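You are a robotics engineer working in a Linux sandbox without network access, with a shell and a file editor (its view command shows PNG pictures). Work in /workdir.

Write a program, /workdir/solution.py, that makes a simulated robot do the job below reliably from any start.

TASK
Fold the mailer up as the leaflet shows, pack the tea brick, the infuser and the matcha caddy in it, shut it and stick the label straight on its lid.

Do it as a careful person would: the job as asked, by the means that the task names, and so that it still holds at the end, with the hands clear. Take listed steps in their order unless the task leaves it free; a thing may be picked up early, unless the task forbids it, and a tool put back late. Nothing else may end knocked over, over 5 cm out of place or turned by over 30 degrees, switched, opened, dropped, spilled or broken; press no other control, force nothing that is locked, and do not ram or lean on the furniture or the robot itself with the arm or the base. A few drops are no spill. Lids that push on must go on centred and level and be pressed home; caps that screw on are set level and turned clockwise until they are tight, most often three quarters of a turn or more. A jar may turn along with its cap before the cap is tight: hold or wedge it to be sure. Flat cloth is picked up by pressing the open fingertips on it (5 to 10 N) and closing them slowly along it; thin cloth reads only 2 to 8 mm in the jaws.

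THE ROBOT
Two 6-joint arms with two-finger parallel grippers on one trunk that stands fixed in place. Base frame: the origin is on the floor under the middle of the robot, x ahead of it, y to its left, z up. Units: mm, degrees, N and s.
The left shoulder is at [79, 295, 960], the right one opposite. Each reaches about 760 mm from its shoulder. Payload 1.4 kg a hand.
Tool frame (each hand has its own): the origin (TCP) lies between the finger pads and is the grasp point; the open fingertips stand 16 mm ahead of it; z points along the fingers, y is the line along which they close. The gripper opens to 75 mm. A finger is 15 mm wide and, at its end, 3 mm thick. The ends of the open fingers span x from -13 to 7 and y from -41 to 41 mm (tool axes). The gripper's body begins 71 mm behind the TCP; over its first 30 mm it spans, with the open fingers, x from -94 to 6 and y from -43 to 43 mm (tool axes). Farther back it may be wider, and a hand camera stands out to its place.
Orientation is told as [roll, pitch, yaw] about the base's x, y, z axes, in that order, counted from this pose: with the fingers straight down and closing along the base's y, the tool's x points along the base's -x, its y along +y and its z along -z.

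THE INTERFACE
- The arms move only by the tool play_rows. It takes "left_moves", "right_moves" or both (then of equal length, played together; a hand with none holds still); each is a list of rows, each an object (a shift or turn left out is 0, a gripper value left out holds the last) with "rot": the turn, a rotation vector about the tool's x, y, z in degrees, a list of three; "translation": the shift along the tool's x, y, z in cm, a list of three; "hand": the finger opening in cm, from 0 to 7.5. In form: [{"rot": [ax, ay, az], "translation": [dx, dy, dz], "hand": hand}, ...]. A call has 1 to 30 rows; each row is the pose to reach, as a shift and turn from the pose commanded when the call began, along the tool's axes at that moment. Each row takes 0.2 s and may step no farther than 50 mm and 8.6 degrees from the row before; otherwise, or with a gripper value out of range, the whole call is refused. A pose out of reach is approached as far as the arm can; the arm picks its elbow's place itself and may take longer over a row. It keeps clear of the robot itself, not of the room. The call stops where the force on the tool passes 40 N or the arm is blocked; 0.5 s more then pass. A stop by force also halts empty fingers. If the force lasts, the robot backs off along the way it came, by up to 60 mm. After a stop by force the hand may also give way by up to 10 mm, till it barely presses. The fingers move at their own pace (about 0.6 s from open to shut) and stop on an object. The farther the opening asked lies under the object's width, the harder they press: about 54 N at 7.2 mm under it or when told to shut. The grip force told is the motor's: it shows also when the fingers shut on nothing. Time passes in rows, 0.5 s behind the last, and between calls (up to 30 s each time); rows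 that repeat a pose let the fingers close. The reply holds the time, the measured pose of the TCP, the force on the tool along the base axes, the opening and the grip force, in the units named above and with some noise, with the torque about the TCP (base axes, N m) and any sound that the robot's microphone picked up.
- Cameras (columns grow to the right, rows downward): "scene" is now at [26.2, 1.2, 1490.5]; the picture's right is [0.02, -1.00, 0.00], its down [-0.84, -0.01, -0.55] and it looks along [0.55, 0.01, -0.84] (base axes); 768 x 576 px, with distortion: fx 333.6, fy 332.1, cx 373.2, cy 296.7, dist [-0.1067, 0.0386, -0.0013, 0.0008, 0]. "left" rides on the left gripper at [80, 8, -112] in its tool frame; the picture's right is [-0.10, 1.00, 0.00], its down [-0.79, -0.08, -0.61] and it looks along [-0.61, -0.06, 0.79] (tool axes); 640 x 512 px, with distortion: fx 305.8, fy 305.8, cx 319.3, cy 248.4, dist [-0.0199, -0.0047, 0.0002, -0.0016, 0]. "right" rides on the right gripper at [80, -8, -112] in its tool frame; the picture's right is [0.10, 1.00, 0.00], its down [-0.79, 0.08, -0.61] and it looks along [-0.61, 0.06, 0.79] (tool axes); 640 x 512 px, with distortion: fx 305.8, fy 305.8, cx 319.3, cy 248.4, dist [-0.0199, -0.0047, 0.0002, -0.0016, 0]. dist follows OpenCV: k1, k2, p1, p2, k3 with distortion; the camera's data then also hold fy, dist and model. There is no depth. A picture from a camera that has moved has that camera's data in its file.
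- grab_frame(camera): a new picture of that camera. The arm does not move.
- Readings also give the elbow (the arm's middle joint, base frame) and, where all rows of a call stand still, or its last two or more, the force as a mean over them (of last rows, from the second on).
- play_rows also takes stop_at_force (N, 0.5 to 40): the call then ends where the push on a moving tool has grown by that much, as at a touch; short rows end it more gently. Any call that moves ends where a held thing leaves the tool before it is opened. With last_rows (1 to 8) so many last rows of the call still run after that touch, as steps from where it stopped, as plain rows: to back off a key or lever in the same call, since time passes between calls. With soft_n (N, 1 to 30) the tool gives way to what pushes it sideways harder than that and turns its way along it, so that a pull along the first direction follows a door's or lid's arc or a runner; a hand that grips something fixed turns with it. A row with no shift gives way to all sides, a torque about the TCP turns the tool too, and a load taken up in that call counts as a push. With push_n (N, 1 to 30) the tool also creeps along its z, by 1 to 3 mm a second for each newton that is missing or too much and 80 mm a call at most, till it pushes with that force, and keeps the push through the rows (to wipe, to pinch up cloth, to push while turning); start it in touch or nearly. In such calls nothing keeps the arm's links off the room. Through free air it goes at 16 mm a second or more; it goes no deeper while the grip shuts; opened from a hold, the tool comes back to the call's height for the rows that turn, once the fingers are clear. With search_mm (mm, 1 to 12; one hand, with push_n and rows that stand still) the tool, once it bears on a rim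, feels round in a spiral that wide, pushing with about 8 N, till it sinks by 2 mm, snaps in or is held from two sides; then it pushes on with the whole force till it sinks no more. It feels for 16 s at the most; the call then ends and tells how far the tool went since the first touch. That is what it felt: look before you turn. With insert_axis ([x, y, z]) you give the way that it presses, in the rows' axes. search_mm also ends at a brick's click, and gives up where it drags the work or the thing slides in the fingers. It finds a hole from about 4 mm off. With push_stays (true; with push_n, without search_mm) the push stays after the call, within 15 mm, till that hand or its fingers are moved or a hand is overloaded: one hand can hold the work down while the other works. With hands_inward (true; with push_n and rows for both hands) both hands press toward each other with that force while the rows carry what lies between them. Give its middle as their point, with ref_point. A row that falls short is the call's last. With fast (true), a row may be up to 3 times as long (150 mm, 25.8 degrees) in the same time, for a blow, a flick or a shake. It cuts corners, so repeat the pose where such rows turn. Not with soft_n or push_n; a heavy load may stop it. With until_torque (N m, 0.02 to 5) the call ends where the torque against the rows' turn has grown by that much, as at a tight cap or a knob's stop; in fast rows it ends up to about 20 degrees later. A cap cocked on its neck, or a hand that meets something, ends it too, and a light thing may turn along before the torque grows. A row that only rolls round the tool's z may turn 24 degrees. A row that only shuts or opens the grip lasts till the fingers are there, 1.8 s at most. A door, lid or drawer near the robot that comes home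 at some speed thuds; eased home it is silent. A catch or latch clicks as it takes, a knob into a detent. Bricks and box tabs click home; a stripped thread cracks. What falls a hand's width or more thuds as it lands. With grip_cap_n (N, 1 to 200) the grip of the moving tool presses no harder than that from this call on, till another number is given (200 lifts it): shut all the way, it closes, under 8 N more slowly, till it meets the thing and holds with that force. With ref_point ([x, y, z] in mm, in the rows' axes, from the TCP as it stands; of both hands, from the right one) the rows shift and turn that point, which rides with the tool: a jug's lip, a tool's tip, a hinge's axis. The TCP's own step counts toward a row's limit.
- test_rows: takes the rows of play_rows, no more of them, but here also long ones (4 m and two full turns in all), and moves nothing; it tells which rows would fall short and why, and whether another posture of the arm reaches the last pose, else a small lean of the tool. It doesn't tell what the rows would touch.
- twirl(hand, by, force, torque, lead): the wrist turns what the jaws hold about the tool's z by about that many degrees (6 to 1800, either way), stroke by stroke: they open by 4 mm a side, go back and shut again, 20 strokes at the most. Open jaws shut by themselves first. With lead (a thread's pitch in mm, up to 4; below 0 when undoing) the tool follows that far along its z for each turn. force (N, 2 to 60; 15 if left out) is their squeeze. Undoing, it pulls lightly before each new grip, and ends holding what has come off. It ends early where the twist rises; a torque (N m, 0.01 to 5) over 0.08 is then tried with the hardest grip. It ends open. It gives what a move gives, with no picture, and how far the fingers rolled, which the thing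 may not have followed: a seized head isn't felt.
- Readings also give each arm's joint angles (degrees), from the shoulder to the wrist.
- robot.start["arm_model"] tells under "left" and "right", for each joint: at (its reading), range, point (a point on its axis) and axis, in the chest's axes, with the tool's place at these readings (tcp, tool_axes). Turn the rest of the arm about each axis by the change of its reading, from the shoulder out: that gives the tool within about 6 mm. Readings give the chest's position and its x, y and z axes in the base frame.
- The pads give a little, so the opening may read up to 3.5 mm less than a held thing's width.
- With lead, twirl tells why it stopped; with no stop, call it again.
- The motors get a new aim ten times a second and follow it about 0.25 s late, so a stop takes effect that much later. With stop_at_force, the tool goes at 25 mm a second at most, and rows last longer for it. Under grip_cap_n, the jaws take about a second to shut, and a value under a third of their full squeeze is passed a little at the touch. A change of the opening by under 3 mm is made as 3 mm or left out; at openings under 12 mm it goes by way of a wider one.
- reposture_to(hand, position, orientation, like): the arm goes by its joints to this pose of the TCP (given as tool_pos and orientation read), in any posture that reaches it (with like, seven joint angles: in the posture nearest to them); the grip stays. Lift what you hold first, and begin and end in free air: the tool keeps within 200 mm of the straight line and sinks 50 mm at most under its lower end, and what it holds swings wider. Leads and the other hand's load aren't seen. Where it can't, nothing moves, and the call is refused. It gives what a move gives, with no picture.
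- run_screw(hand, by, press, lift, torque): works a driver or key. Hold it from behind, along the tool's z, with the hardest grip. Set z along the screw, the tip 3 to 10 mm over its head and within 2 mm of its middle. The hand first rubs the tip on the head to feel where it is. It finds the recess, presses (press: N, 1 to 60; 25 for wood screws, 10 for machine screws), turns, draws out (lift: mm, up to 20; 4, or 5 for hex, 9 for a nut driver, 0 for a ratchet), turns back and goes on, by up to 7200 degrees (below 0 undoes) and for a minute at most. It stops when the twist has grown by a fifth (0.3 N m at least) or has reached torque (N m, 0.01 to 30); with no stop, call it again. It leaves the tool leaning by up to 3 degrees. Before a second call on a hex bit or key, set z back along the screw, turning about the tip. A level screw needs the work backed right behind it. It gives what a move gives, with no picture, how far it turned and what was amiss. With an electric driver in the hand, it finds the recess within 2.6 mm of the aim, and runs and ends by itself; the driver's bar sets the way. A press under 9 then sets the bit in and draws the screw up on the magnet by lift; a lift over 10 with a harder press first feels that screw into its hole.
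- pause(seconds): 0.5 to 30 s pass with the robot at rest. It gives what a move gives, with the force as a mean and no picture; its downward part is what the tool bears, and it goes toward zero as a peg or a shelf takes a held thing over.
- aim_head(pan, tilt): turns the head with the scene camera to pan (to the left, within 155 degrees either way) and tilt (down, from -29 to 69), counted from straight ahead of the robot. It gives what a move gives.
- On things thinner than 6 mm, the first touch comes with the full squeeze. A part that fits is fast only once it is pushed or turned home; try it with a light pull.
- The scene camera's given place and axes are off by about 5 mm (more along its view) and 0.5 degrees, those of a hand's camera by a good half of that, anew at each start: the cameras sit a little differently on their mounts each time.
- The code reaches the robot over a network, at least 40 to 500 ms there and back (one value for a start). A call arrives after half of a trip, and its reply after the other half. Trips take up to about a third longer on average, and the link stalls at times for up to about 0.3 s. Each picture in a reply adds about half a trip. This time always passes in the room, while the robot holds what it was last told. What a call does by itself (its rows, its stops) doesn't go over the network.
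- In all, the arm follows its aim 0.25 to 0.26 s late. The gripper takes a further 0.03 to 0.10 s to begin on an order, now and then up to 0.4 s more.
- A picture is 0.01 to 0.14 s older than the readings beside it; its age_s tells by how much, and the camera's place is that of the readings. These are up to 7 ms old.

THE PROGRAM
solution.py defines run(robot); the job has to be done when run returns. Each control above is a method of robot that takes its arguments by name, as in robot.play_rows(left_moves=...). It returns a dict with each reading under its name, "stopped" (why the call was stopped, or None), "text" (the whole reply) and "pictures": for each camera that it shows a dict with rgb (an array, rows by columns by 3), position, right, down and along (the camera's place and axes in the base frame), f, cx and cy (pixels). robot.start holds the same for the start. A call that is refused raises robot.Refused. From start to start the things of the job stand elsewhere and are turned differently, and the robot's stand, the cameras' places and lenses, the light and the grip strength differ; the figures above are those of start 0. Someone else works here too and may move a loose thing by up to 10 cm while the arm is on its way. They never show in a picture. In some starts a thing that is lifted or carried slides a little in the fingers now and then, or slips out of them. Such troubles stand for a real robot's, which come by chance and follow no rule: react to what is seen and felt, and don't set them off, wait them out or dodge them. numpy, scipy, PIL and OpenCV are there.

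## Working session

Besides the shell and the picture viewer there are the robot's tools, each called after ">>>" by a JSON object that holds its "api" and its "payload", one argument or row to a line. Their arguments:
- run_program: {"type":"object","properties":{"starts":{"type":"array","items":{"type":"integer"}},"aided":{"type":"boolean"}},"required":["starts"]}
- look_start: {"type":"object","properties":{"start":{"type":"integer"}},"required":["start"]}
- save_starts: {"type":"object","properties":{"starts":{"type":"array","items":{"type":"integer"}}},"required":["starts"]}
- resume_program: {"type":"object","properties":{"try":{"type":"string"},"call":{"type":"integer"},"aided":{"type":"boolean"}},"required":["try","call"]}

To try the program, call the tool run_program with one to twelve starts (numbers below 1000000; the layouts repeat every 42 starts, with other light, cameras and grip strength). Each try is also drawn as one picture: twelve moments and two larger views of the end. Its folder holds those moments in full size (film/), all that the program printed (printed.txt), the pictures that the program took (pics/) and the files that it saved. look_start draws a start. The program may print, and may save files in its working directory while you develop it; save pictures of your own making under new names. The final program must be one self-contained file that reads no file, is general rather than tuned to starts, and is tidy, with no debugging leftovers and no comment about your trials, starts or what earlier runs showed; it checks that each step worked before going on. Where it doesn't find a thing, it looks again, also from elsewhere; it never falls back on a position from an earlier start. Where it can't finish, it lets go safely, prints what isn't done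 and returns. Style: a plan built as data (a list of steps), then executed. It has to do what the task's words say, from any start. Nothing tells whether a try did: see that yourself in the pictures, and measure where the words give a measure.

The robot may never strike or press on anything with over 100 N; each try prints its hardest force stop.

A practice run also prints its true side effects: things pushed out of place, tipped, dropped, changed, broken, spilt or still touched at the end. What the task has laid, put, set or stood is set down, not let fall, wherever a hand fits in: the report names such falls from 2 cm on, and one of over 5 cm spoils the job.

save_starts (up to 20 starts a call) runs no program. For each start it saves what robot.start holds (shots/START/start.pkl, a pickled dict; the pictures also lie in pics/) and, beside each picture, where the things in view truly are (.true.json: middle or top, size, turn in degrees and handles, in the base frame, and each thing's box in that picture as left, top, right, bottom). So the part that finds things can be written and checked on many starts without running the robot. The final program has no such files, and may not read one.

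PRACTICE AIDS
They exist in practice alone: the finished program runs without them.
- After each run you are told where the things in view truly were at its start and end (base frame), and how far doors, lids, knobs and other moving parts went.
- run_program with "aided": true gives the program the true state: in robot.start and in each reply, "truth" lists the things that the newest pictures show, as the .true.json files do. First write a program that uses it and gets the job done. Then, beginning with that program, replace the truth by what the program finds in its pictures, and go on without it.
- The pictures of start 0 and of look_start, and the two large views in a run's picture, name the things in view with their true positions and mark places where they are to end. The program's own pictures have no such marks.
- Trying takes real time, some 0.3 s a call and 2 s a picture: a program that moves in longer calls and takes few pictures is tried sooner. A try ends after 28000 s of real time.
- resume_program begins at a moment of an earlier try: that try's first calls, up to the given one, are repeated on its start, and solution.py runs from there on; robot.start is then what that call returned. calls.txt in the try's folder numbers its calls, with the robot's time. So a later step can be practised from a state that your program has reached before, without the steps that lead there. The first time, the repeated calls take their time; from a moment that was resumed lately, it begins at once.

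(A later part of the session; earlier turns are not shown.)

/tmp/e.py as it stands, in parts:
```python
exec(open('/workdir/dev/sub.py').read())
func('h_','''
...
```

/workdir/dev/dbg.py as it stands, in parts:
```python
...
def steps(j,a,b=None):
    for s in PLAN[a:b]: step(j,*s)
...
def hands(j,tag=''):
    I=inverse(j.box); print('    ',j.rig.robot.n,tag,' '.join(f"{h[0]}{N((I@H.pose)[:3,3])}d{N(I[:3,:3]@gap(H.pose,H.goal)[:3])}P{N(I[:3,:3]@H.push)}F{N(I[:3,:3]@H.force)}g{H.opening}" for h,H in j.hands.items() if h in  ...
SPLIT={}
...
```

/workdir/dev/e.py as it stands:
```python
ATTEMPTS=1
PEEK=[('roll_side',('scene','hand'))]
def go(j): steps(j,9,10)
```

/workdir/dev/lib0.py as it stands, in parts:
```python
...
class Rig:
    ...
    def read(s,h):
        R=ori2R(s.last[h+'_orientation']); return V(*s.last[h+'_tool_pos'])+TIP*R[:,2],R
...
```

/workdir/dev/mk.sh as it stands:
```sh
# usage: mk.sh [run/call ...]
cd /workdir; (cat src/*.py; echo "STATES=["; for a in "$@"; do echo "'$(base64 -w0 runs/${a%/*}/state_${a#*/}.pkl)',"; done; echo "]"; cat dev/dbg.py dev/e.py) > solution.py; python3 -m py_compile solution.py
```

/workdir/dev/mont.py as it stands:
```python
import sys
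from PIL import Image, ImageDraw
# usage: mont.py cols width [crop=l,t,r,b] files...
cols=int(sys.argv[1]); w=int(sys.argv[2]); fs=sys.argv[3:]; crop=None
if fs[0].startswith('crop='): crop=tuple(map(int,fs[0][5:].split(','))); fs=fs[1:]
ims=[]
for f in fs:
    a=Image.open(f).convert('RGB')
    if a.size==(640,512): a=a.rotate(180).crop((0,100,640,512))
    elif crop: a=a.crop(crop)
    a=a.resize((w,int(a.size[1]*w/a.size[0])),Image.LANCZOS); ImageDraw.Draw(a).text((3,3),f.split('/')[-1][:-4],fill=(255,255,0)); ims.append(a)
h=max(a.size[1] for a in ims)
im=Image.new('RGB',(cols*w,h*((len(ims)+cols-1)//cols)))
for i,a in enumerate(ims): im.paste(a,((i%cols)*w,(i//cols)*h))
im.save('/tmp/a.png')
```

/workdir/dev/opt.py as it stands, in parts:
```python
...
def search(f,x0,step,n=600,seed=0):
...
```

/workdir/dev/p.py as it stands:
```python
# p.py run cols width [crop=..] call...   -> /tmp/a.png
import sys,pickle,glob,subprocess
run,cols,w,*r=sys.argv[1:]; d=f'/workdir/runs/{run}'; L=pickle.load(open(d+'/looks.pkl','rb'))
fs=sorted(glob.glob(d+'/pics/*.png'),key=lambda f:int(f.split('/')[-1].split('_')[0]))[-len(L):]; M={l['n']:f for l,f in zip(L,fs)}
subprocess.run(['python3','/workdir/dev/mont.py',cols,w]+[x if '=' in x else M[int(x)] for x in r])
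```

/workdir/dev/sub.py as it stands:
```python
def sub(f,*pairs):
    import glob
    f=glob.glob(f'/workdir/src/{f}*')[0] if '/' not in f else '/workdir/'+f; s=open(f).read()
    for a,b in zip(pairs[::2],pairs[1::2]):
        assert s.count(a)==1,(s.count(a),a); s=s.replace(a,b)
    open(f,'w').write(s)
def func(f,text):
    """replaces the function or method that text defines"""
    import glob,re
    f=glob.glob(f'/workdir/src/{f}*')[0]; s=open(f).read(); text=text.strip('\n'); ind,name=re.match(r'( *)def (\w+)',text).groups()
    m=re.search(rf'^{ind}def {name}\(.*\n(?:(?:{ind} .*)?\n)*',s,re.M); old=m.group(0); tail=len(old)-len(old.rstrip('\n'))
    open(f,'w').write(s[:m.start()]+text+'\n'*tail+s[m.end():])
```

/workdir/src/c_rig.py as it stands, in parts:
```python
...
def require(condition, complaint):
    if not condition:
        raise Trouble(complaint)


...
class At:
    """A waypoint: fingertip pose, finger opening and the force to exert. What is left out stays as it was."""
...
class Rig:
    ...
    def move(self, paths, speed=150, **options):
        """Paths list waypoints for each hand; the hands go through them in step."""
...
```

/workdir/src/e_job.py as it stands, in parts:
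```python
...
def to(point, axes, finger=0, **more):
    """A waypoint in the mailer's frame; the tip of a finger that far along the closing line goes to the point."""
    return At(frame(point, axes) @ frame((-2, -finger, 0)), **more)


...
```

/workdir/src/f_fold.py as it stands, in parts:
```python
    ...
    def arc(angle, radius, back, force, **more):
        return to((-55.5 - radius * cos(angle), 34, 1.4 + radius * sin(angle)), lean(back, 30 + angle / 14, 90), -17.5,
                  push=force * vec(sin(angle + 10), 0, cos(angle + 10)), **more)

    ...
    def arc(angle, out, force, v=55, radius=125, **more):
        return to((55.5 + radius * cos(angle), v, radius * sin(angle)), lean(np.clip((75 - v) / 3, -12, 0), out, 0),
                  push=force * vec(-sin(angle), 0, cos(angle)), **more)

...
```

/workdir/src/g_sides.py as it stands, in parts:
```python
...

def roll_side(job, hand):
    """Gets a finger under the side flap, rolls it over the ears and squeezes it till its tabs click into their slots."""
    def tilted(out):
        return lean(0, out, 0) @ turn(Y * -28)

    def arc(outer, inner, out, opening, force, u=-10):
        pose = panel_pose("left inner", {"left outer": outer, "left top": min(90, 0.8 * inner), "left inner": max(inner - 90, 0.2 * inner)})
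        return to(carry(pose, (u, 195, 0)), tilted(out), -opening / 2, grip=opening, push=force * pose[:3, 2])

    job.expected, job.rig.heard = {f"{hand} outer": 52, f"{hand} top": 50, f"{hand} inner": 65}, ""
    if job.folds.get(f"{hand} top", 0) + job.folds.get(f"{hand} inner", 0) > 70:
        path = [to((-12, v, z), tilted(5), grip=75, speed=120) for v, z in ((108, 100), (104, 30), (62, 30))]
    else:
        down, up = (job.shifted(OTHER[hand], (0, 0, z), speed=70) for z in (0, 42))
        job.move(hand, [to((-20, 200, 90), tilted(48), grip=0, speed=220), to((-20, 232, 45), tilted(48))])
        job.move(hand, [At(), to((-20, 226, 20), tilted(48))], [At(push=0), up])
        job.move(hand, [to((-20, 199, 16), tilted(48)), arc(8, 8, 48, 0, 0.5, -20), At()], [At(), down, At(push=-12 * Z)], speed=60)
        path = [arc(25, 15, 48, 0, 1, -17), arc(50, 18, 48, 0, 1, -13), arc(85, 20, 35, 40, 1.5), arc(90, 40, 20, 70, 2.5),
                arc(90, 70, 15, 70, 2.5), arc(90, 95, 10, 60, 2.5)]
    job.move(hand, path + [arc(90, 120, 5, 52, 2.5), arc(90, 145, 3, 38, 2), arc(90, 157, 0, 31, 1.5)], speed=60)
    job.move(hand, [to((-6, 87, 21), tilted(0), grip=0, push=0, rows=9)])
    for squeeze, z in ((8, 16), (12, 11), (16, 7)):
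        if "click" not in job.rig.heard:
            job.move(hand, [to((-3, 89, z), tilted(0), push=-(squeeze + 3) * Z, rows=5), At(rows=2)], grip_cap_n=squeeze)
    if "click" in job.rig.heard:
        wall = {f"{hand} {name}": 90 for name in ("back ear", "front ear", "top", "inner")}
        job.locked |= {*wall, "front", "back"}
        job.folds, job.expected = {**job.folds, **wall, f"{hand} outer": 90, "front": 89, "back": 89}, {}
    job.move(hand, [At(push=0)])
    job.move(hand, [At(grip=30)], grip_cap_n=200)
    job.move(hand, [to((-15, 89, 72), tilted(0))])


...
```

```bash
cd /workdir; dev/l | cut -c1-200
```

```text
== runs/100_start7
[180] t=364 fold_side right
  185 sight (99,92) (395,178,-2) d(-1,6,0) rbe=-27? l=-0 lw=7? lo=88 
  194 sight (100,95) (395,177,-2) d(-2,5,0) rbe=87? rfe=87/89 l=-0 lw=7? lo=89 
     197 roll_side l(-56,38,17)d(-7,4,-6)F(-1,-1,13)g2.2 r(-19,-231,45)d(0,2,0)F(0,1,4)g0.0  box(2,-5,0)
     200 roll_side l(-50,35,65)d(-1,1,0)F(0,2,-3)g2.2 r(-17,-227,20)d(1,0,-1)F(-1,-2,4)g0.0 rfe=89 box(7,-6,0)
     203 roll_side l(-53,38,17)d(-4,4,-6)F(2,-1,11)g2.2 r(-18,-195,19)d(0,-1,-2)F(-1,-1,-3)g0.0 rfe=89 ro=12 rt=7 ri=6 box(5,-5,0)
     206 roll_side l(-54,38,17)d(-5,4,-6)F(2,-1,12)g2.2 r(-6,-82,29)d(2,3,7)F(-4,-7,3)g31.5 rfe=89 rbe=89 ro=88 rt=98 ri=44 box(5,-5,0)
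     209 roll_side l(-53,38,17)d(-4,4,-6)F(1,0,11)g2.2 r(-5,-86,29)d(-1,1,7)F(-7,-12,4)g17.2 rfe=90 rbe=90 ro=90 rt=86 ri=77 box(5,-5,1)
     212 roll_side l(-53,38,17)d(-4,4,-6)F(2,-1,12)g2.2 r(-7,-86,25)d(-6,3,8)F(-3,2,17)g17.9 rfe=90 rbe=90 ro=90 rt=86 ri=77 box(5,-4,1)
     215 roll_side l(-53,38,17)d(-4,4,-6)F(1,-1,11)g2.2 r(-9,-86,23)d(-7,3,11)F(-4,-2,22)g17.7 rfe=90 rbe=90 ro=90 rt=86 ri=77 box(5,-4,1)
     218 roll_side l(-53,38,17)d(-4,4,-6)F(1,1,12)g2.2 r(-11,-88,20)d(-10,1,12)F(-3,0,27)g17.7 rfe=90 rbe=90 ro=90 rt=86 ri=78 box(5,-4,1)
     221 roll_side l(-53,38,17)d(-4,4,-6)F(1,0,13)g2.2 r(-5,-87,27)d(-3,2,19)F(-6,-5,11)g17.3 rfe=90 rbe=90 ro=90 rt=85 ri=79 box(5,-4,1)
     224 roll_side l(-53,38,17)d(-4,4,-6)F(0,0,12)g2.2 r(-2,-83,18)d(-1,6,10)F(-1,1,2)g30.4 rfe=89 rbe=89 ro=88 rt=86 ri=69 box(5,-4,1)
     227 roll_side l(-54,38,17)d(-5,4,-6)F(1,-1,12)g2.2 r(-12,-92,72)d(1,-3,-1)F(0,-1,-2)g30.4 rfe=89 rbe=89 ro=60 rt=57 ri=47 box(5,-5,0)
  232 sight (99,97,96) (396,177,-2) d(-3,4,0) ro=51 rt=48/52 ri=51/45 rbe=88 rfe=88 l=-0 lw=7 lo=91/90 
STOP 232 given up
```

```bash
cd /workdir && python3 dev/p.py 100_start7 3 640 206 209 218 208 217 224
```

```text
(no output)
```

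View /tmp/a.png

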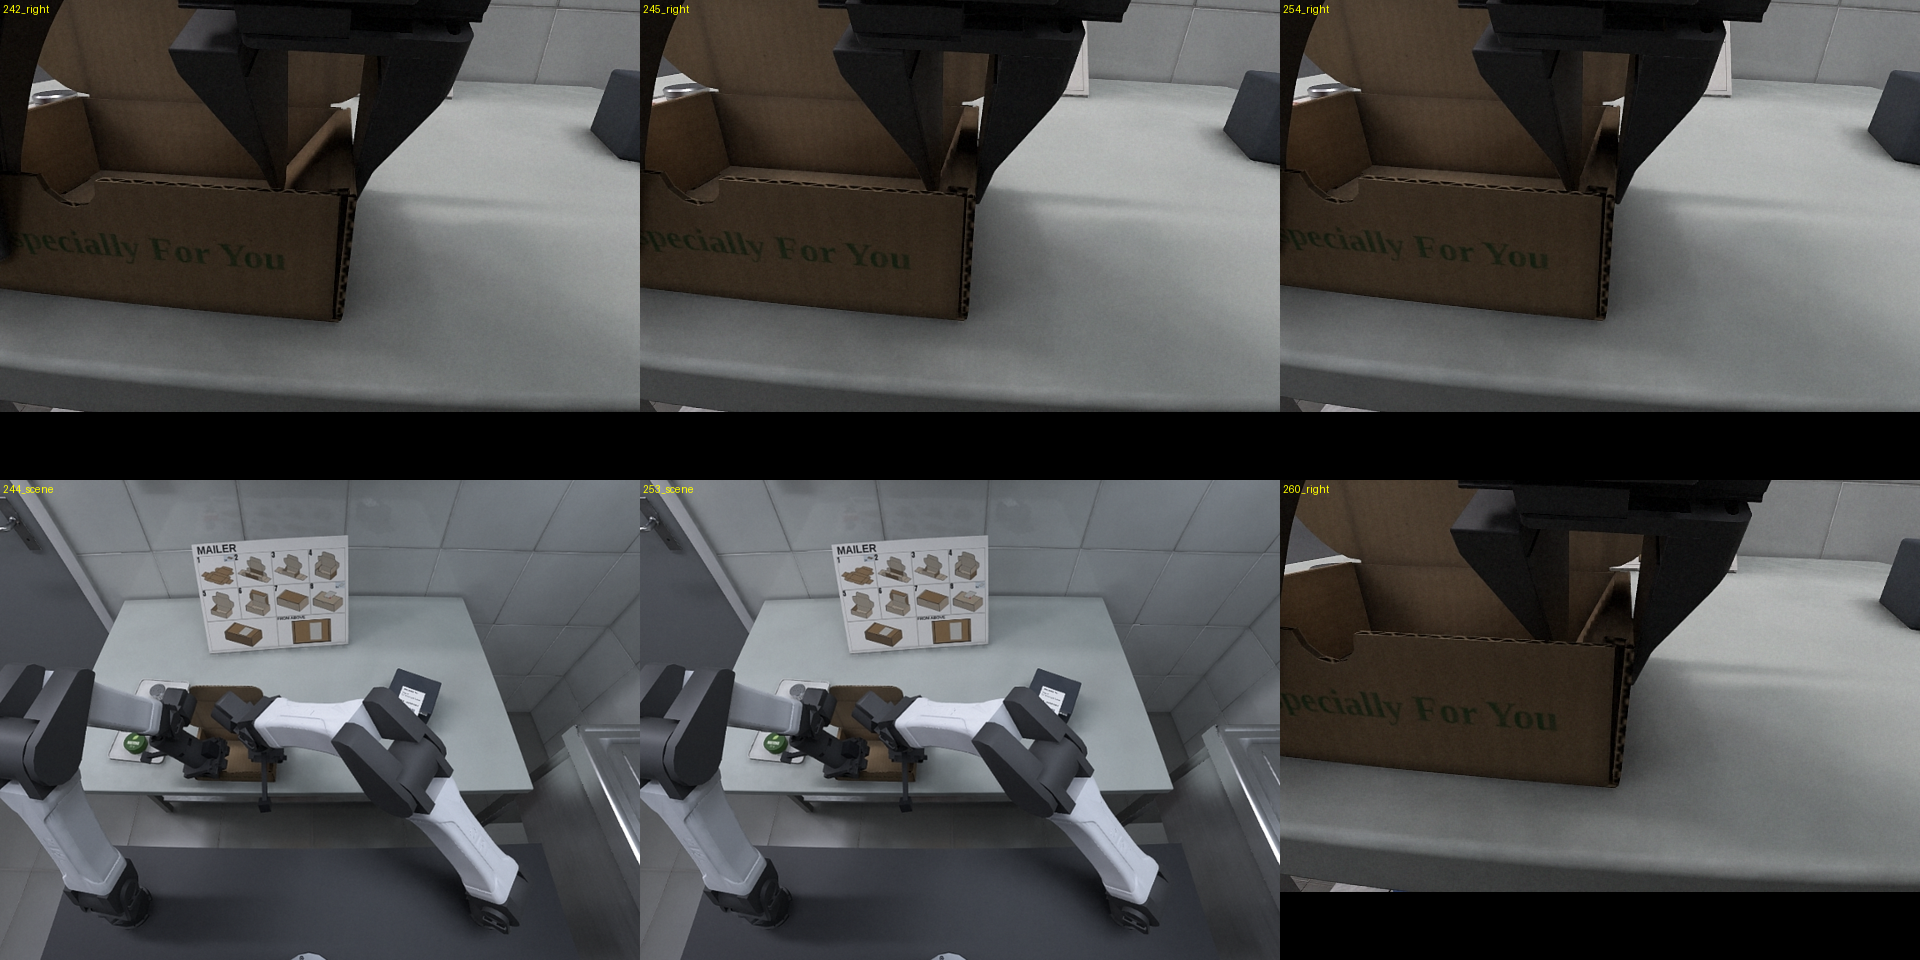

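```bash
cd /workdir && python3 - <<'E'
import re
s=open('/workdir/src/g_sides.py').read()
old=re.search(r'def roll_side.*?\n\n\n',s,re.S).group(0).replace('def roll_side','def old_roll').replace('((8, 16), (12, 11), (16, 7))','((8,16),)')
open('/workdir/dev/e.py','w').write(old+'''
ATTEMPTS=1
def go(j):
    global roll_side
    new=roll_side; roll_side=old_roll
    try: steps(j,9,10)
    except Trouble: pass
    roll_side=new; SPLIT.update({'roll_side':4,'cams':('right',)})
    steps(j,9,10)
''')
exec(open('/workdir/dev/sub.py').read())
sub('g_','''    job.move(hand, [to((-6, 87, 21), tilted(0), grip=0, push=0, rows=9)])
    for squeeze, z in ((8, 16), (12, 11), (16, 7)):
        if "click" not in job.rig.heard:
            job.move(hand, [to((-3, 89, z), tilted(0), push=-(squeeze + 3) * Z, rows=5), At(rows=2)], grip_cap_n=squeeze)
''','''    for z in (18, 14, 11):
        job.move(hand, [to((-6, 82, z), tilted(0), grip=31, push=-1.5 * Z, rows=3)])
        job.move(hand, [to((-6, 87, z + 2), tilted(0), grip=0, push=0, rows=9)])
        if job.hands[hand].opening < 12:
            break
        job.move(hand, [At(grip=31)])
    for squeeze in (8, 12, 16):
        if "click" not in job.rig.heard and job.hands[hand].opening < 13:
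            job.move(hand, [to((-3, 89, z + 5 - squeeze), tilted(0), push=-(squeeze + 3) * Z, rows=5), At(rows=2)], grip_cap_n=squeeze)
''','job.move(hand, [At(grip=30)], grip_cap_n=200)','job.move(hand, [At(grip=30 if "click" in job.rig.heard else 70)], grip_cap_n=200)')
E
sh dev/mk.sh 099_start7/180
```

```text
(no output)
```

>>> {"api": "resume_program", "payload": {
  "try": "099_start7",
  "call": 180,
  "aided": true
}}

```text
start 7: the program ran to its end; ended at 493 s after 89 calls; force stops 0; side effects: none; picture: runs/101_start7/film.png
truly, at the start (base frame, mm): mailer middle [458.0, 55.0, 741.0], turned -111.0 degrees; tea brick middle [517.0, 420.0, 755.0], turned -91.0 degrees; mailer inside top [462.0, 53.0, 743.0], turned -111.0 degrees; infuser middle [600.0, 416.0, 757.0], turned -95.0 degrees; matcha caddy middle [439.0, 436.0, 757.0], turned -95.0 degrees; label middle [519.0, -245.0, 815.0], turned -115.0 degrees; mailer right front ear middle [341.0, -22.0, 741.0], turned to -0.0 degrees (shut 90.0, open 0.0); mailer right wall top middle [403.0, -87.0, 741.0], turned to 0.0 degrees (shut 90.0, open 0.0); mailer right inner wall middle [392.0, -115.0, 741.0], turned to 0.0 degrees (shut 90.0, open 0.0); mailer left front ear middle [423.0, 191.0, 741.0], turned to -0.0 degrees (shut 90.0, open 0.0); mailer right outer wall middle [414.0, -58.0, 741.0], turned to -0.0 degrees (shut 90.0, open 0.0); mailer front wall middle [381.0, 85.0, 741.0], turned to 0.0 degrees (shut 90.0, open 0.0); order tray middle [523.0, 423.0, 744.0], turned -95.0 degrees; mailer left inner wall middle [523.0, 225.0, 741.0], turned to 0.0 degrees (shut 90.0, open 0.0); mailer left wall top middle [512.0, 197.0, 741.0], turned to 0.0 degrees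 (shut 90.0, open 0.0); mailer right back ear middle [493.0, -81.0, 741.0], turned to 0.0 degrees (shut 90.0, open 0.0)
truly, at the end (base frame, mm): mailer middle [401.0, 173.0, 741.0], turned -91.0 degrees; tea brick middle [517.0, 420.0, 755.0], turned -91.0 degrees; mailer inside top [405.0, 173.0, 743.0], turned -91.0 degrees; infuser middle [600.0, 416.0, 757.0], turned -95.0 degrees; matcha caddy middle [439.0, 436.0, 757.0], turned -95.0 degrees; label middle [519.0, -245.0, 815.0], turned -115.0 degrees; mailer left lid wing middle [457.0, 273.0, 852.0], turned to 6.1 degrees (shut 90.0, open 0.0); mailer left wall top middle [403.0, 263.0, 797.0], turned to 80.1 degrees (shut 90.0, open 0.0); mailer right inner wall middle [399.0, 55.0, 806.0], turned to 56.2 degrees (shut 90.0, open 0.0); mailer right wall top middle [398.0, 38.0, 783.0], turned to 32.0 degrees (shut 90.0, open 0.0); mailer right lid wing middle [455.0, 69.0, 852.0], turned to 0.1 degrees (shut 90.0, open 0.0); mailer left outer wall middle [403.0, 266.0, 769.0], turned to 89.6 degrees (shut 90.0, open 0.0); mailer left inner wall middle [403.0, 259.0, 771.0], turned to 99.0 degrees (shut 90.0, open 0.0); mailer left back ear middle [435.0, 262.0, 768.0], turned to 89.5 degrees (shut 90.0, open 0.0); mailer right outer wall middle [399.0, 59.0, 760.0], turned to 43.1 degrees (shut 90.0, open 0.0); mailer right back ear middle [430.0, 81.0, 768.0], turned to 88.6 degrees (shut 90.0, open 0.0)
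truly, parts that move: mailer right front ear turns from 90 (shut) to 0 (open) degrees: -0 at the start, -0.5 to 154.1 on the way, 87.6 at the end; mailer right wall top turns from 90 (shut) to 0 (open) degrees: 0 at the start, 0 to 98.4 on the way, 32 at the end; mailer right inner wall turns from 90 (shut) to 0 (open) degrees: 0 at the start, 0 to 102.2 on the way, 56.2 at the end; mailer left front ear turns from 90 (shut) to 0 (open) degrees: -0 at the start, -0 to 89.5 on the way, 89.5 at the end; mailer right outer wall turns from 90 (shut) to 0 (open) degrees: -0 at the start, -0 to 90.5 on the way, 43.1 at the end; mailer front wall turns from 90 (shut) to 0 (open) degrees: 0 at the start, 0 to 89.9 on the way, 89.4 at the end; mailer left inner wall turns from 90 (shut) to 0 (open) degrees: 0 at the start, 0 to 99.1 on the way, 99 at the end; mailer left wall top turns from 90 (shut) to 0 (open) degrees: 0 at the start, 0 to 80.1 on the way, 80.1 at the end
```

```bash
cd /workdir; dev/l | sed 's/ l(-[^ ]* / /' | cut -c1-200
```

```text
== runs/101_start7
[180] t=364 fold_side right
  185 sight (98,92) (397,180,-2) d(-2,6,0) rbe=-27? l=-1 lw=6 lo=89 
  194 sight (100,95) (398,179,-2) d(-2,5,0) rbe=87? rfe=85/89 l=-0 lw=6? lo=89 
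  208 sight (99,98,97) (399,178,-2) d(-3,4,0) ro=51 rt=49/51 ri=63/51 rbe=87/89 rfe=87? l=-0 lw=7 lo=91/90 
[208] t=434 fold_side right
  213 sight (100,93) (400,179,-2) d(-1,6,0) ro=50? rt=49/51 ri=62/50 rbe=87? rfe=87/89 l=1 lw=8? lo=91/90 
  216 sight (99,95) (400,179,-2) d(-1,6,0) rbe=88? rfe=88 ro=50? rt=50 ri=61/50 l=1 lw=8? lo=91/90 
     218  r(-9,-168,113)d(1,-3,-4)F(-2,-4,1)g75.0 rfe=89 ro=51 rt=51 ri=50 box(1,-6,0)
     220  r(-9,-135,105)d(1,-2,-3)F(-3,-6,0)g75.0 rfe=89 ro=51 rt=51 ri=50 box(1,-7,0)
     222  r(-10,-105,76)d(0,2,-1)F(3,3,1)g75.0 rfe=89 rbe=89 ro=51 rt=51 ri=50 box(1,-7,0)
     224  r(-11,-72,32)d(-1,-10,1)F(-4,-9,2)g75.0 rfe=89 rbe=89 ro=74 rt=51 ri=50 box(1,-7,0)
     226  r(-9,-92,26)d(-1,-11,2)F(-4,-5,5)g54.6 rfe=89 rbe=88 ro=66 rt=19 ri=101 box(1,-6,0)
     228  r(-11,-91,26)d(-3,-6,5)F(-5,-7,4)g54.6 rfe=89 rbe=98 ro=67 rt=18 ri=102 box(1,-6,0)
     230  r(-9,-91,26)d(-5,-9,7)F(-8,-8,6)g54.6 rfe=89 rbe=105 ro=68 rt=18 ri=102 box(1,-6,1)
     232  r(-9,-90,27)d(-5,-6,7)F(0,5,3)g54.6 rfe=89 rbe=103 ro=68 rt=18 ri=102 box(1,-6,1)
     234  r(-9,-91,27)d(-5,-4,6)F(0,3,2)g54.6 rfe=89 rbe=97 ro=68 rt=18 ri=102 box(1,-6,1)
     236  r(-9,-91,27)d(-5,-4,6)F(0,5,2)g54.6 rfe=89 rbe=95 ro=67 rt=18 ri=102 box(1,-6,1)
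     238  r(-9,-91,27)d(-5,-4,6)F(0,5,2)g54.6 rfe=89 rbe=95 ro=67 rt=18 ri=102 box(1,-6,1)
     240  r(-9,-90,26)d(-5,-8,11)F(-6,-7,8)g54.6 rfe=89 rbe=99 ro=68 rt=18 ri=102 box(1,-6,1)
     242  r(-8,-91,27)d(-4,-6,11)F(0,3,4)g54.4 rfe=89 rbe=96 ro=68 rt=18 ri=102 box(1,-6,1)
     244  r(-8,-91,27)d(-4,-4,10)F(0,5,5)g54.4 rfe=89 rbe=92 ro=67 rt=18 ri=102 box(1,-6,1)
     246  r(-8,-91,27)d(-4,-4,10)F(-1,2,4)g54.4 rfe=89 rbe=91 ro=67 rt=18 ri=102 box(1,-6,1)
     248  r(-8,-91,27)d(-4,-4,10)F(0,3,4)g54.4 rfe=89 rbe=91 ro=67 rt=18 ri=102 box(1,-6,1)
     250  r(-8,-91,25)d(-4,-9,13)F(-7,-9,10)g54.4 rfe=92 rbe=96 ro=68 rt=18 ri=102 box(2,-6,1)
     252  r(-8,-90,26)d(-4,-6,14)F(1,2,6)g54.4 rfe=89 rbe=95 ro=68 rt=18 ri=102 box(2,-6,1)
     254  r(-8,-90,27)d(-4,-4,13)F(-1,4,5)g54.4 rfe=89 rbe=90 ro=68 rt=18 ri=102 box(2,-6,1)
     256  r(-8,-90,27)d(-4,-3,13)F(-2,4,5)g54.4 rfe=88 rbe=89 ro=67 rt=18 ri=102 box(2,-6,1)
     258  r(-8,-90,27)d(-4,-3,13)F(-1,4,4)g54.4 rfe=88 rbe=89 ro=67 rt=18 ri=102 box(2,-6,1)
     260  r(-8,-90,27)d(-4,-3,13)F(-1,4,4)g54.4 rfe=88 rbe=89 ro=67 rt=18 ri=102 box(2,-6,1)
     262  r(-5,-88,24)d(-1,-1,10)F(0,2,2)g70.6 rfe=88 rbe=89 ro=60 rt=32 ri=61 box(2,-6,1)
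     264  r(-13,-89,71)d(0,0,-2)F(0,-1,-2)g70.4 rfe=88 rbe=89 ro=51 rt=32 ri=60 box(2,-6,1)
  269 sight (99,98,99) (398,177,-1) d(-3,4,0) ro=42/43 rt=39/32 ri=51/56 rbe=88 rfe=89/88 l=1/-0 lw=8/6 lo=91 
STOP 269 given up
```

```bash
cd /workdir && python3 - <<'E'
exec(open('/workdir/dev/sub.py').read())
sub('g_','''        path = [to((-12, v, z), tilted(5), grip=75, speed=120) for v, z in ((108, 100), (104, 30), (62, 30))]
''','''        path = [to((-12, v, z), tilted(38), 37, grip=75, speed=120) for v, z in ((160, 90), (150, 30), (122, 32), (97, 38))]
        path.append(arc(90, 95, 18, 52, 0.5))
''','job.move(hand, [At(grip=30 if "click" in job.rig.heard else 70)], grip_cap_n=200)','job.move(hand, [At(grip=30 if "click" in job.rig.heard else 75)], grip_cap_n=200)',
'''        if job.hands[hand].opening < 12:
            break
''','''        if job.hands[hand].opening < 12:
            break
''','''    for z in (18, 14, 11):
''','''    require(job.hands[hand].opening < 40, f"the {hand} wall does not roll in")
    for z in (18, 14, 11):
''')
E
sed -i "s/'roll_side':4/'roll_side':6/" dev/e.py; sh dev/mk.sh 099_start7/180
```

```text
(no output)
```

>>> {"api": "resume_program", "payload": {
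  "try": "099_start7",
  "call": 180,
  "aided": true
}}

```text
start 7: the program ran to its end; ended at 485 s after 71 calls; force stops 0; side effects: none; picture: runs/102_start7/film.png
truly, at the start (base frame, mm): mailer middle [458.0, 55.0, 741.0], turned -111.0 degrees; tea brick middle [517.0, 420.0, 755.0], turned -91.0 degrees; mailer inside top [462.0, 53.0, 743.0], turned -111.0 degrees; infuser middle [600.0, 416.0, 757.0], turned -95.0 degrees; matcha caddy middle [439.0, 436.0, 757.0], turned -95.0 degrees; label middle [519.0, -245.0, 815.0], turned -115.0 degrees; mailer right front ear middle [341.0, -22.0, 741.0], turned to -0.0 degrees (shut 90.0, open 0.0); mailer right wall top middle [403.0, -87.0, 741.0], turned to 0.0 degrees (shut 90.0, open 0.0); mailer right inner wall middle [392.0, -115.0, 741.0], turned to 0.0 degrees (shut 90.0, open 0.0); mailer left front ear middle [423.0, 191.0, 741.0], turned to -0.0 degrees (shut 90.0, open 0.0); mailer right outer wall middle [414.0, -58.0, 741.0], turned to -0.0 degrees (shut 90.0, open 0.0); mailer front wall middle [381.0, 85.0, 741.0], turned to 0.0 degrees (shut 90.0, open 0.0); order tray middle [523.0, 423.0, 744.0], turned -95.0 degrees; mailer left inner wall middle [523.0, 225.0, 741.0], turned to 0.0 degrees (shut 90.0, open 0.0); mailer left wall top middle [512.0, 197.0, 741.0], turned to 0.0 degrees (shut 90.0, open 0.0); mailer right back ear middle [493.0, -81.0, 741.0], turned to 0.0 degrees (shut 90.0, open 0.0)
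truly, at the end (base frame, mm): mailer middle [400.0, 171.0, 741.0], turned -92.0 degrees; tea brick middle [517.0, 420.0, 755.0], turned -91.0 degrees; mailer inside top [404.0, 171.0, 743.0], turned -92.0 degrees; infuser middle [600.0, 416.0, 757.0], turned -95.0 degrees; matcha caddy middle [439.0, 436.0, 757.0], turned -95.0 degrees; label middle [519.0, -245.0, 815.0], turned -115.0 degrees; mailer left lid wing middle [458.0, 271.0, 852.0], turned to 6.1 degrees (shut 90.0, open 0.0); mailer left wall top middle [403.0, 262.0, 797.0], turned to 80.1 degrees (shut 90.0, open 0.0); mailer right lid wing middle [454.0, 68.0, 852.0], turned to 0.1 degrees (shut 90.0, open 0.0); mailer left outer wall middle [403.0, 265.0, 769.0], turned to 89.6 degrees (shut 90.0, open 0.0); mailer left inner wall middle [403.0, 258.0, 771.0], turned to 99.0 degrees (shut 90.0, open 0.0); mailer left back ear middle [435.0, 260.0, 768.0], turned to 89.5 degrees (shut 90.0, open 0.0); mailer right wall top middle [398.0, 81.0, 797.0], turned to 79.9 degrees (shut 90.0, open 0.0); mailer right outer wall middle [398.0, 78.0, 769.0], turned to 89.6 degrees (shut 90.0, open 0.0); mailer right inner wall middle [398.0, 85.0, 771.0], turned to 99.2 degrees (shut 90.0, open 0.0); mailer right back ear middle [429.0, 80.0, 768.0], turned to 89.5 degrees (shut 90.0, open 0.0)
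truly, parts that move: mailer right front ear turns from 90 (shut) to 0 (open) degrees: -0 at the start, -0.5 to 154.2 on the way, 89.5 at the end; mailer right wall top turns from 90 (shut) to 0 (open) degrees: 0 at the start, 0 to 98.2 on the way, 79.9 at the end; mailer right inner wall turns from 90 (shut) to 0 (open) degrees: 0 at the start, 0 to 112.2 on the way, 99.2 at the end; mailer left front ear turns from 90 (shut) to 0 (open) degrees: -0 at the start, -0 to 89.5 on the way, 89.5 at the end; mailer right outer wall turns from 90 (shut) to 0 (open) degrees: -0 at the start, -0 to 90.5 on the way, 89.6 at the end; mailer front wall turns from 90 (shut) to 0 (open) degrees: 0 at the start, 0 to 89.9 on the way, 89.7 at the end; mailer left inner wall turns from 90 (shut) to 0 (open) degrees: 0 at the start, 0 to 99.1 on the way, 99 at the end; mailer left wall top turns from 90 (shut) to 0 (open) degrees: 0 at the start, 0 to 80.1 on the way, 80.1 at the end
```

```bash
cd /workdir; dev/l | sed 's/ l(-[^ ]* / /' | cut -c1-200
```

```text
== runs/102_start7
[180] t=364 fold_side right
  185 sight (97,93) (398,179,-2) d(-1,6,0) rbe=-27? l=-0 lw=6 lo=89 
  194 sight (98,94) (398,179,-2) d(-2,6,0) rbe=87? rfe=88 l=-0 lw=6? lo=89 
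  208 sight (98,98,97) (398,179,-2) d(-3,4,0) ro=50 rt=48/51 ri=50/46 rbe=87 rfe=89? l=-0/1 lw=7 lo=91/90 
[208] t=434 fold_side right
  213 sight (100,94) (399,177,-2) d(-1,6,0) ro=50? rt=51 ri=54/45 rbe=87? rfe=89 l=1 lw=8? lo=92/90 
  216 sight (99,91) (399,177,-2) d(-1,6,0) rbe=88? rfe=88 ro=50? rt=51 ri=55/45 l=1 lw=8? lo=92/90 
     218  r(-9,-163,119)d(0,-1,0)F(6,2,0)g74.6 ro=51 rt=51 ri=45 box(1,-6,0)
     220  r(-10,-131,91)d(0,-2,-3)F(1,0,4)g74.6 rfe=89 ro=51 rt=51 ri=45 box(1,-6,0)
     222  r(-10,-78,52)d(0,-10,-9)F(-2,-6,2)g74.6 rfe=89 rbe=89 ro=70 rt=51 ri=46 box(1,-6,0)
     224  r(-8,-83,31)d(0,-3,1)F(-3,-4,3)g37.7 rfe=89 rbe=89 ro=85 rt=63 ri=76 box(1,-6,0)
     226  r(-8,-89,20)d(0,-4,-1)F(-1,-5,1)g30.9 rfe=89 rbe=89 ro=88 rt=80 ri=80 box(1,-6,0)
     228  r(-5,-84,18)d(-1,-2,-1)F(-3,-6,2)g30.9 rfe=89 rbe=89 ro=88 rt=80 ri=74 box(1,-6,0)
     230  r(-4,-91,19)d(0,-6,-1)F(2,4,-1)g8.7 rfe=90 rbe=90 ro=90 rt=68 ri=112 box(2,-6,0)
     232  r(-3,-92,20)d(1,-5,-1)F(3,6,-3)g8.5 rfe=90 rbe=90 ro=90 rt=68 ri=112 box(2,-6,0)
     234  r(-7,-92,14)d(-5,-3,-2)F(-2,-1,11)g9.2 rfe=90 rbe=90 ro=90 rt=78 ri=102 box(1,-6,0)
     236  r(-7,-92,14)d(-5,-3,-2)F(-2,-1,12)g9.4 rfe=90 rbe=90 ro=90 rt=79 ri=102 box(1,-6,0)
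   NOTE 237 ['heard: click, click']
     238  r(-8,-92,10)d(-6,-3,-2)F(-2,1,16)g9.4 rfe=90 rbe=90 ro=90 rt=80 ri=100 box(1,-6,0)
     240  r(-8,-92,8)d(-7,-3,-3)F(-1,1,16)g9.4 rfe=90 rbe=90 ro=90 rt=80 ri=100 box(1,-6,0)
     242  r(-3,-92,13)d(-2,-3,1)F(-2,-1,5)g9.2  box(2,-6,0)
     244  r(-2,-90,13)d(-1,-1,1)F(-1,1,2)g30.3  box(2,-6,0)
     246  r(-13,-90,73)d(0,-1,0)F(-2,-6,-2)g30.3  box(2,-6,0)
  251 sight (99,98,99) (397,175,-2) d(-3,4,0) ro=90 l=1 lw=8/6 lo=92/90 
[251] t=485 END
```

```bash
cd /workdir && cat > dev/e.py <<'E'
ATTEMPTS=3
PEEK=[('tuck_in',('scene',))]
def go(j): steps(j,0)
E
python3 dev/dry.py 8 21 2>&1 | tail -40 | cut -c1-150; sh dev/mk.sh
```

```text
8 fold_side 67s
     roll_side:74 l goods 6@14 
9 fold_side 66s
     roll_side:73 r feeder 8@6 
10 lean_lid_back 21s
11 pack 21s
12 pack 17s
13 pack 19s
14 fold_wing 39s
15 fold_wing 38s
16 fold_tuck 23s
17 wings_in 25s
18 tuck_in 22s
19 press_lid 10s
20 stick_label 37s
```

>>> {"api": "run_program", "payload": {
  "starts": [1,2,4,6,7,8,11,13,16,17,18,19],
  "aided": true
}}

```text
start 1: the program ran to its end; ended at 700 s after 398 calls; force stops 0; side effects: none; picture: runs/103_start1/film.png
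truly, at the start (base frame, mm): mailer middle [392.0, -33.0, 741.0], turned -89.0 degrees; tea brick middle [466.0, 345.0, 755.0], turned -75.0 degrees; mailer inside top [396.0, -33.0, 743.0], turned -89.0 degrees; infuser middle [546.0, 365.0, 757.0], turned -79.0 degrees; matcha caddy middle [386.0, 338.0, 757.0], turned -79.0 degrees; label middle [458.0, -340.0, 815.0], turned -92.0 degrees; label feeder middle [498.0, -341.0, 777.0], turned -92.0 degrees; mailer right inner wall middle [396.0, -215.0, 741.0], turned to 0.0 degrees (shut 90.0, open 0.0); mailer right wall top middle [395.0, -185.0, 741.0], turned to 0.0 degrees (shut 90.0, open 0.0); order tray middle [470.0, 349.0, 744.0], turned -79.0 degrees; mailer right front ear middle [313.0, -149.0, 741.0], turned to -0.0 degrees (shut 90.0, open 0.0); mailer right outer wall middle [395.0, -154.0, 741.0], turned to -0.0 degrees (shut 90.0, open 0.0); mailer right back ear middle [476.0, -146.0, 741.0], turned to 0.0 degrees (shut 90.0, open 0.0); mailer front wall middle [309.0, -35.0, 741.0], turned to 0.0 degrees (shut 90.0, open 0.0)
truly, at the end (base frame, mm): mailer middle [438.0, 54.0, 741.0], turned -110.0 degrees; tea brick middle [423.0, 8.0, 752.0], turned -21.0 degrees; mailer inside top [442.0, 53.0, 743.0], turned -110.0 degrees; infuser middle [430.0, 54.0, 754.0], turned 168.0 degrees; matcha caddy middle [473.0, 86.0, 754.0], turned -128.0 degrees; label middle [458.0, -340.0, 815.0], turned -92.0 degrees; mailer right lid wing middle [420.0, -24.0, 832.0], turned to 95.5 degrees (shut 90.0, open 0.0); mailer right wall top middle [408.0, -31.0, 797.0], turned to 80.7 degrees (shut 90.0, open 0.0); mailer left lid wing middle [474.0, 127.0, 832.0], turned to 94.1 degrees (shut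 90.0, open 0.0); mailer left wall top middle [468.0, 139.0, 797.0], turned to 80.9 degrees (shut 90.0, open 0.0); mailer right outer wall middle [407.0, -34.0, 769.0], turned to 89.6 degrees (shut 90.0, open 0.0); mailer right inner wall middle [409.0, -27.0, 771.0], turned to 98.5 degrees (shut 90.0, open 0.0); order tray middle [470.0, 349.0, 744.0], turned -79.0 degrees; mailer left outer wall middle [469.0, 142.0, 769.0], turned to 89.6 degrees (shut 90.0, open 0.0); mailer left inner wall middle [467.0, 136.0, 771.0], turned to 98.3 degrees (shut 90.0, open 0.0); mailer tuck flap middle [415.0, 62.0, 878.0], turned to 80.0 degrees (shut 90.0, open 0.0)
truly, parts that move: mailer right inner wall turns from 90 (shut) to 0 (open) degrees: 0 at the start, 0 to 110.8 on the way, 98.5 at the end; mailer right wall top turns from 90 (shut) to 0 (open) degrees: 0 at the start, 0 to 98.3 on the way, 80.7 at the end; mailer right front ear turns from 90 (shut) to 0 (open) degrees: -0 at the start, -9.9 to 154.4 on the way, 89.5 at the end; mailer right outer wall turns from 90 (shut) to 0 (open) degrees: -0 at the start, -0.1 to 90 on the way, 89.6 at the end; mailer right back ear turns from 90 (shut) to 0 (open) degrees: 0 at the start, -70.7 to 159.5 on the way, 89.5 at the end; mailer front wall turns from 90 (shut) to 0 (open) degrees: 0 at the start, 0 to 139.5 on the way, 89.4 at the end; mailer left inner wall turns from 90 (shut) to 0 (open) degrees: 0 at the start, 0 to 112.7 on the way, 98.3 at the end; mailer left wall top turns from 90 (shut) to 0 (open) degrees: 0 at the start, 0 to 98 on the way, 80.9 at the end

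start 2: the program ran to its end; ended at 762 s after 498 calls; force stops 0; side effects: none; picture: runs/103_start2/film.png
truly, at the start (base frame, mm): mailer middle [456.0, -72.0, 741.0], turned -107.0 degrees; tea brick middle [497.0, 306.0, 755.0], turned 109.0 degrees; mailer inside top [460.0, -73.0, 743.0], turned -107.0 degrees; infuser middle [418.0, 281.0, 757.0], turned 105.0 degrees; matcha caddy middle [577.0, 319.0, 757.0], turned 105.0 degrees; label middle [522.0, -370.0, 815.0], turned -98.0 degrees; mailer right inner wall middle [401.0, -246.0, 741.0], turned to 0.0 degrees (shut 90.0, open 0.0); mailer right wall top middle [410.0, -217.0, 741.0], turned to 0.0 degrees (shut 90.0, open 0.0); label feeder middle [562.0, -375.0, 777.0], turned -98.0 degrees; mailer right outer wall middle [420.0, -188.0, 741.0], turned to -0.0 degrees (shut 90.0, open 0.0); mailer right front ear middle [344.0, -157.0, 741.0], turned to -0.0 degrees (shut 90.0, open 0.0); order tray middle [494.0, 301.0, 744.0], turned 105.0 degrees; mailer right back ear middle [499.0, -206.0, 741.0], turned to 0.0 degrees (shut 90.0, open 0.0); mailer right lid wing middle [583.0, -219.0, 741.0], turned to 0.0 degrees (shut 90.0, open 0.0)
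truly, at the end (base frame, mm): mailer middle [408.0, 23.0, 741.0], turned -105.0 degrees; tea brick middle [392.0, -22.0, 752.0], turned 165.0 degrees; mailer inside top [412.0, 22.0, 743.0], turned -105.0 degrees; infuser middle [397.0, 24.0, 754.0], turned 67.0 degrees; matcha caddy middle [440.0, 60.0, 754.0], turned -3.0 degrees; label middle [522.0, -370.0, 815.0], turned -98.0 degrees; mailer right lid wing middle [399.0, -58.0, 836.0], turned to 94.0 degrees (shut 90.0, open 0.0); mailer left lid wing middle [441.0, 98.0, 836.0], turned to 93.7 degrees (shut 90.0, open 0.0); mailer left wall top middle [431.0, 110.0, 797.0], turned to 80.8 degrees (shut 90.0, open 0.0); mailer right wall top middle [384.0, -64.0, 797.0], turned to 80.5 degrees (shut 90.0, open 0.0); mailer right back ear middle [415.0, -72.0, 768.0], turned to 89.5 degrees (shut 90.0, open 0.0); mailer left outer wall middle [432.0, 114.0, 769.0], turned to 89.6 degrees (shut 90.0, open 0.0); mailer right outer wall middle [383.0, -67.0, 769.0], turned to 89.6 degrees (shut 90.0, open 0.0); mailer left inner wall middle [430.0, 107.0, 771.0], turned to 98.3 degrees (shut 90.0, open 0.0); mailer right inner wall middle [385.0, -60.0, 771.0], turned to 98.6 degrees (shut 90.0, open 0.0); order tray middle [494.0, 301.0, 744.0], turned 105.0 degrees
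truly, parts that move: mailer right inner wall turns from 90 (shut) to 0 (open) degrees: 0 at the start, 0 to 110.7 on the way, 98.6 at the end; mailer right wall top turns from 90 (shut) to 0 (open) degrees: 0 at the start, 0 to 98.3 on the way, 80.5 at the end; mailer right outer wall turns from 90 (shut) to 0 (open) degrees: -0 at the start, -0.1 to 90.4 on the way, 89.6 at the end; mailer right front ear turns from 90 (shut) to 0 (open) degrees: -0 at the start, -3.4 to 154.7 on the way, 89.5 at the end; mailer right back ear turns from 90 (shut) to 0 (open) degrees: 0 at the start, -72.6 to 160.3 on the way, 89.5 at the end; mailer right lid wing turns from 90 (shut) to 0 (open) degrees: 0 at the start, 0 to 161.2 on the way, 94 at the end; mailer left front ear turns from 90 (shut) to 0 (open) degrees: -0 at the start, -3.5 to 153.2 on the way, 89.5 at the end; mailer left outer wall turns from 90 (shut) to 0 (open) degrees: 0 at the start, 0 to 90 on the way, 89.6 at the end

start 4: the program ran to its end; ended at 825 s after 494 calls; force stops 0; side effects: none; picture: runs/103_start4/film.png
truly, at the start (base frame, mm): mailer middle [442.0, -27.0, 741.0], turned -95.0 degrees; tea brick middle [533.0, 321.0, 755.0], turned -93.0 degrees; mailer inside top [446.0, -27.0, 743.0], turned -95.0 degrees; infuser middle [616.0, 316.0, 757.0], turned -97.0 degrees; matcha caddy middle [454.0, 339.0, 757.0], turned -97.0 degrees; label middle [450.0, -351.0, 815.0], turned -58.0 degrees; label feeder middle [484.0, -329.0, 777.0], turned -58.0 degrees; mailer right inner wall middle [427.0, -209.0, 741.0], turned to 0.0 degrees (shut 90.0, open 0.0); mailer right wall top middle [429.0, -178.0, 741.0], turned to 0.0 degrees (shut 90.0, open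 0.0); mailer right front ear middle [351.0, -134.0, 741.0], turned to -0.0 degrees (shut 90.0, open 0.0); mailer right outer wall middle [432.0, -148.0, 741.0], turned to -0.0 degrees (shut 90.0, open 0.0); order tray middle [538.0, 325.0, 744.0], turned -97.0 degrees; mailer right back ear middle [514.0, -148.0, 741.0], turned to 0.0 degrees (shut 90.0, open 0.0)
truly, at the end (base frame, mm): mailer middle [409.0, 44.0, 741.0], turned -100.0 degrees; tea brick middle [396.0, -3.0, 752.0], turned 169.0 degrees; mailer inside top [413.0, 43.0, 743.0], turned -100.0 degrees; infuser middle [396.0, 45.0, 754.0], turned 169.0 degrees; matcha caddy middle [433.0, 84.0, 754.0], turned 104.0 degrees; label middle [450.0, -351.0, 815.0], turned -58.0 degrees; mailer left lid wing middle [437.0, 120.0, 838.0], turned to 95.1 degrees (shut 90.0, open 0.0); mailer left wall top middle [425.0, 133.0, 797.0], turned to 80.6 degrees (shut 90.0, open 0.0); mailer right lid wing middle [409.0, -38.0, 838.0], turned to 94.4 degrees (shut 90.0, open 0.0); mailer left front ear middle [394.0, 138.0, 768.0], turned to 89.5 degrees (shut 90.0, open 0.0); mailer left outer wall middle [425.0, 136.0, 769.0], turned to 89.6 degrees (shut 90.0, open 0.0); mailer right wall top middle [393.0, -45.0, 797.0], turned to 80.2 degrees (shut 90.0, open 0.0); mailer left inner wall middle [424.0, 129.0, 771.0], turned to 98.6 degrees (shut 90.0, open 0.0); mailer right outer wall middle [392.0, -48.0, 769.0], turned to 89.6 degrees (shut 90.0, open 0.0); mailer right inner wall middle [394.0, -41.0, 771.0], turned to 99.0 degrees (shut 90.0, open 0.0); mailer tuck flap middle [396.0, 46.0, 887.0], turned to 81.6 degrees (shut 90.0, open 0.0)
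truly, parts that move: mailer right inner wall turns from 90 (shut) to 0 (open) degrees: 0 at the start, 0 to 111 on the way, 99 at the end; mailer right wall top turns from 90 (shut) to 0 (open) degrees: 0 at the start, 0 to 98.3 on the way, 80.2 at the end; mailer right front ear turns from 90 (shut) to 0 (open) degrees: -0 at the start, -4.6 to 154.6 on the way, 89.5 at the end; mailer right outer wall turns from 90 (shut) to 0 (open) degrees: -0 at the start, -0.1 to 90.3 on the way, 89.6 at the end; mailer right back ear turns from 90 (shut) to 0 (open) degrees: 0 at the start, -71.1 to 157.7 on the way, 89.5 at the end; mailer left inner wall turns from 90 (shut) to 0 (open) degrees: 0 at the start, 0 to 108.3 on the way, 98.6 at the end; mailer left front ear turns from 90 (shut) to 0 (open) degrees: -0 at the start, -4.6 to 154 on the way, 89.5 at the end; mailer left wall top turns from 90 (shut) to 0 (open) degrees: 0 at the start, 0 to 98.1 on the way, 80.6 at the end

start 6: the program ran to its end; ended at 736 s after 464 calls; force stops 0; side effects: none; picture: runs/103_start6/film.png
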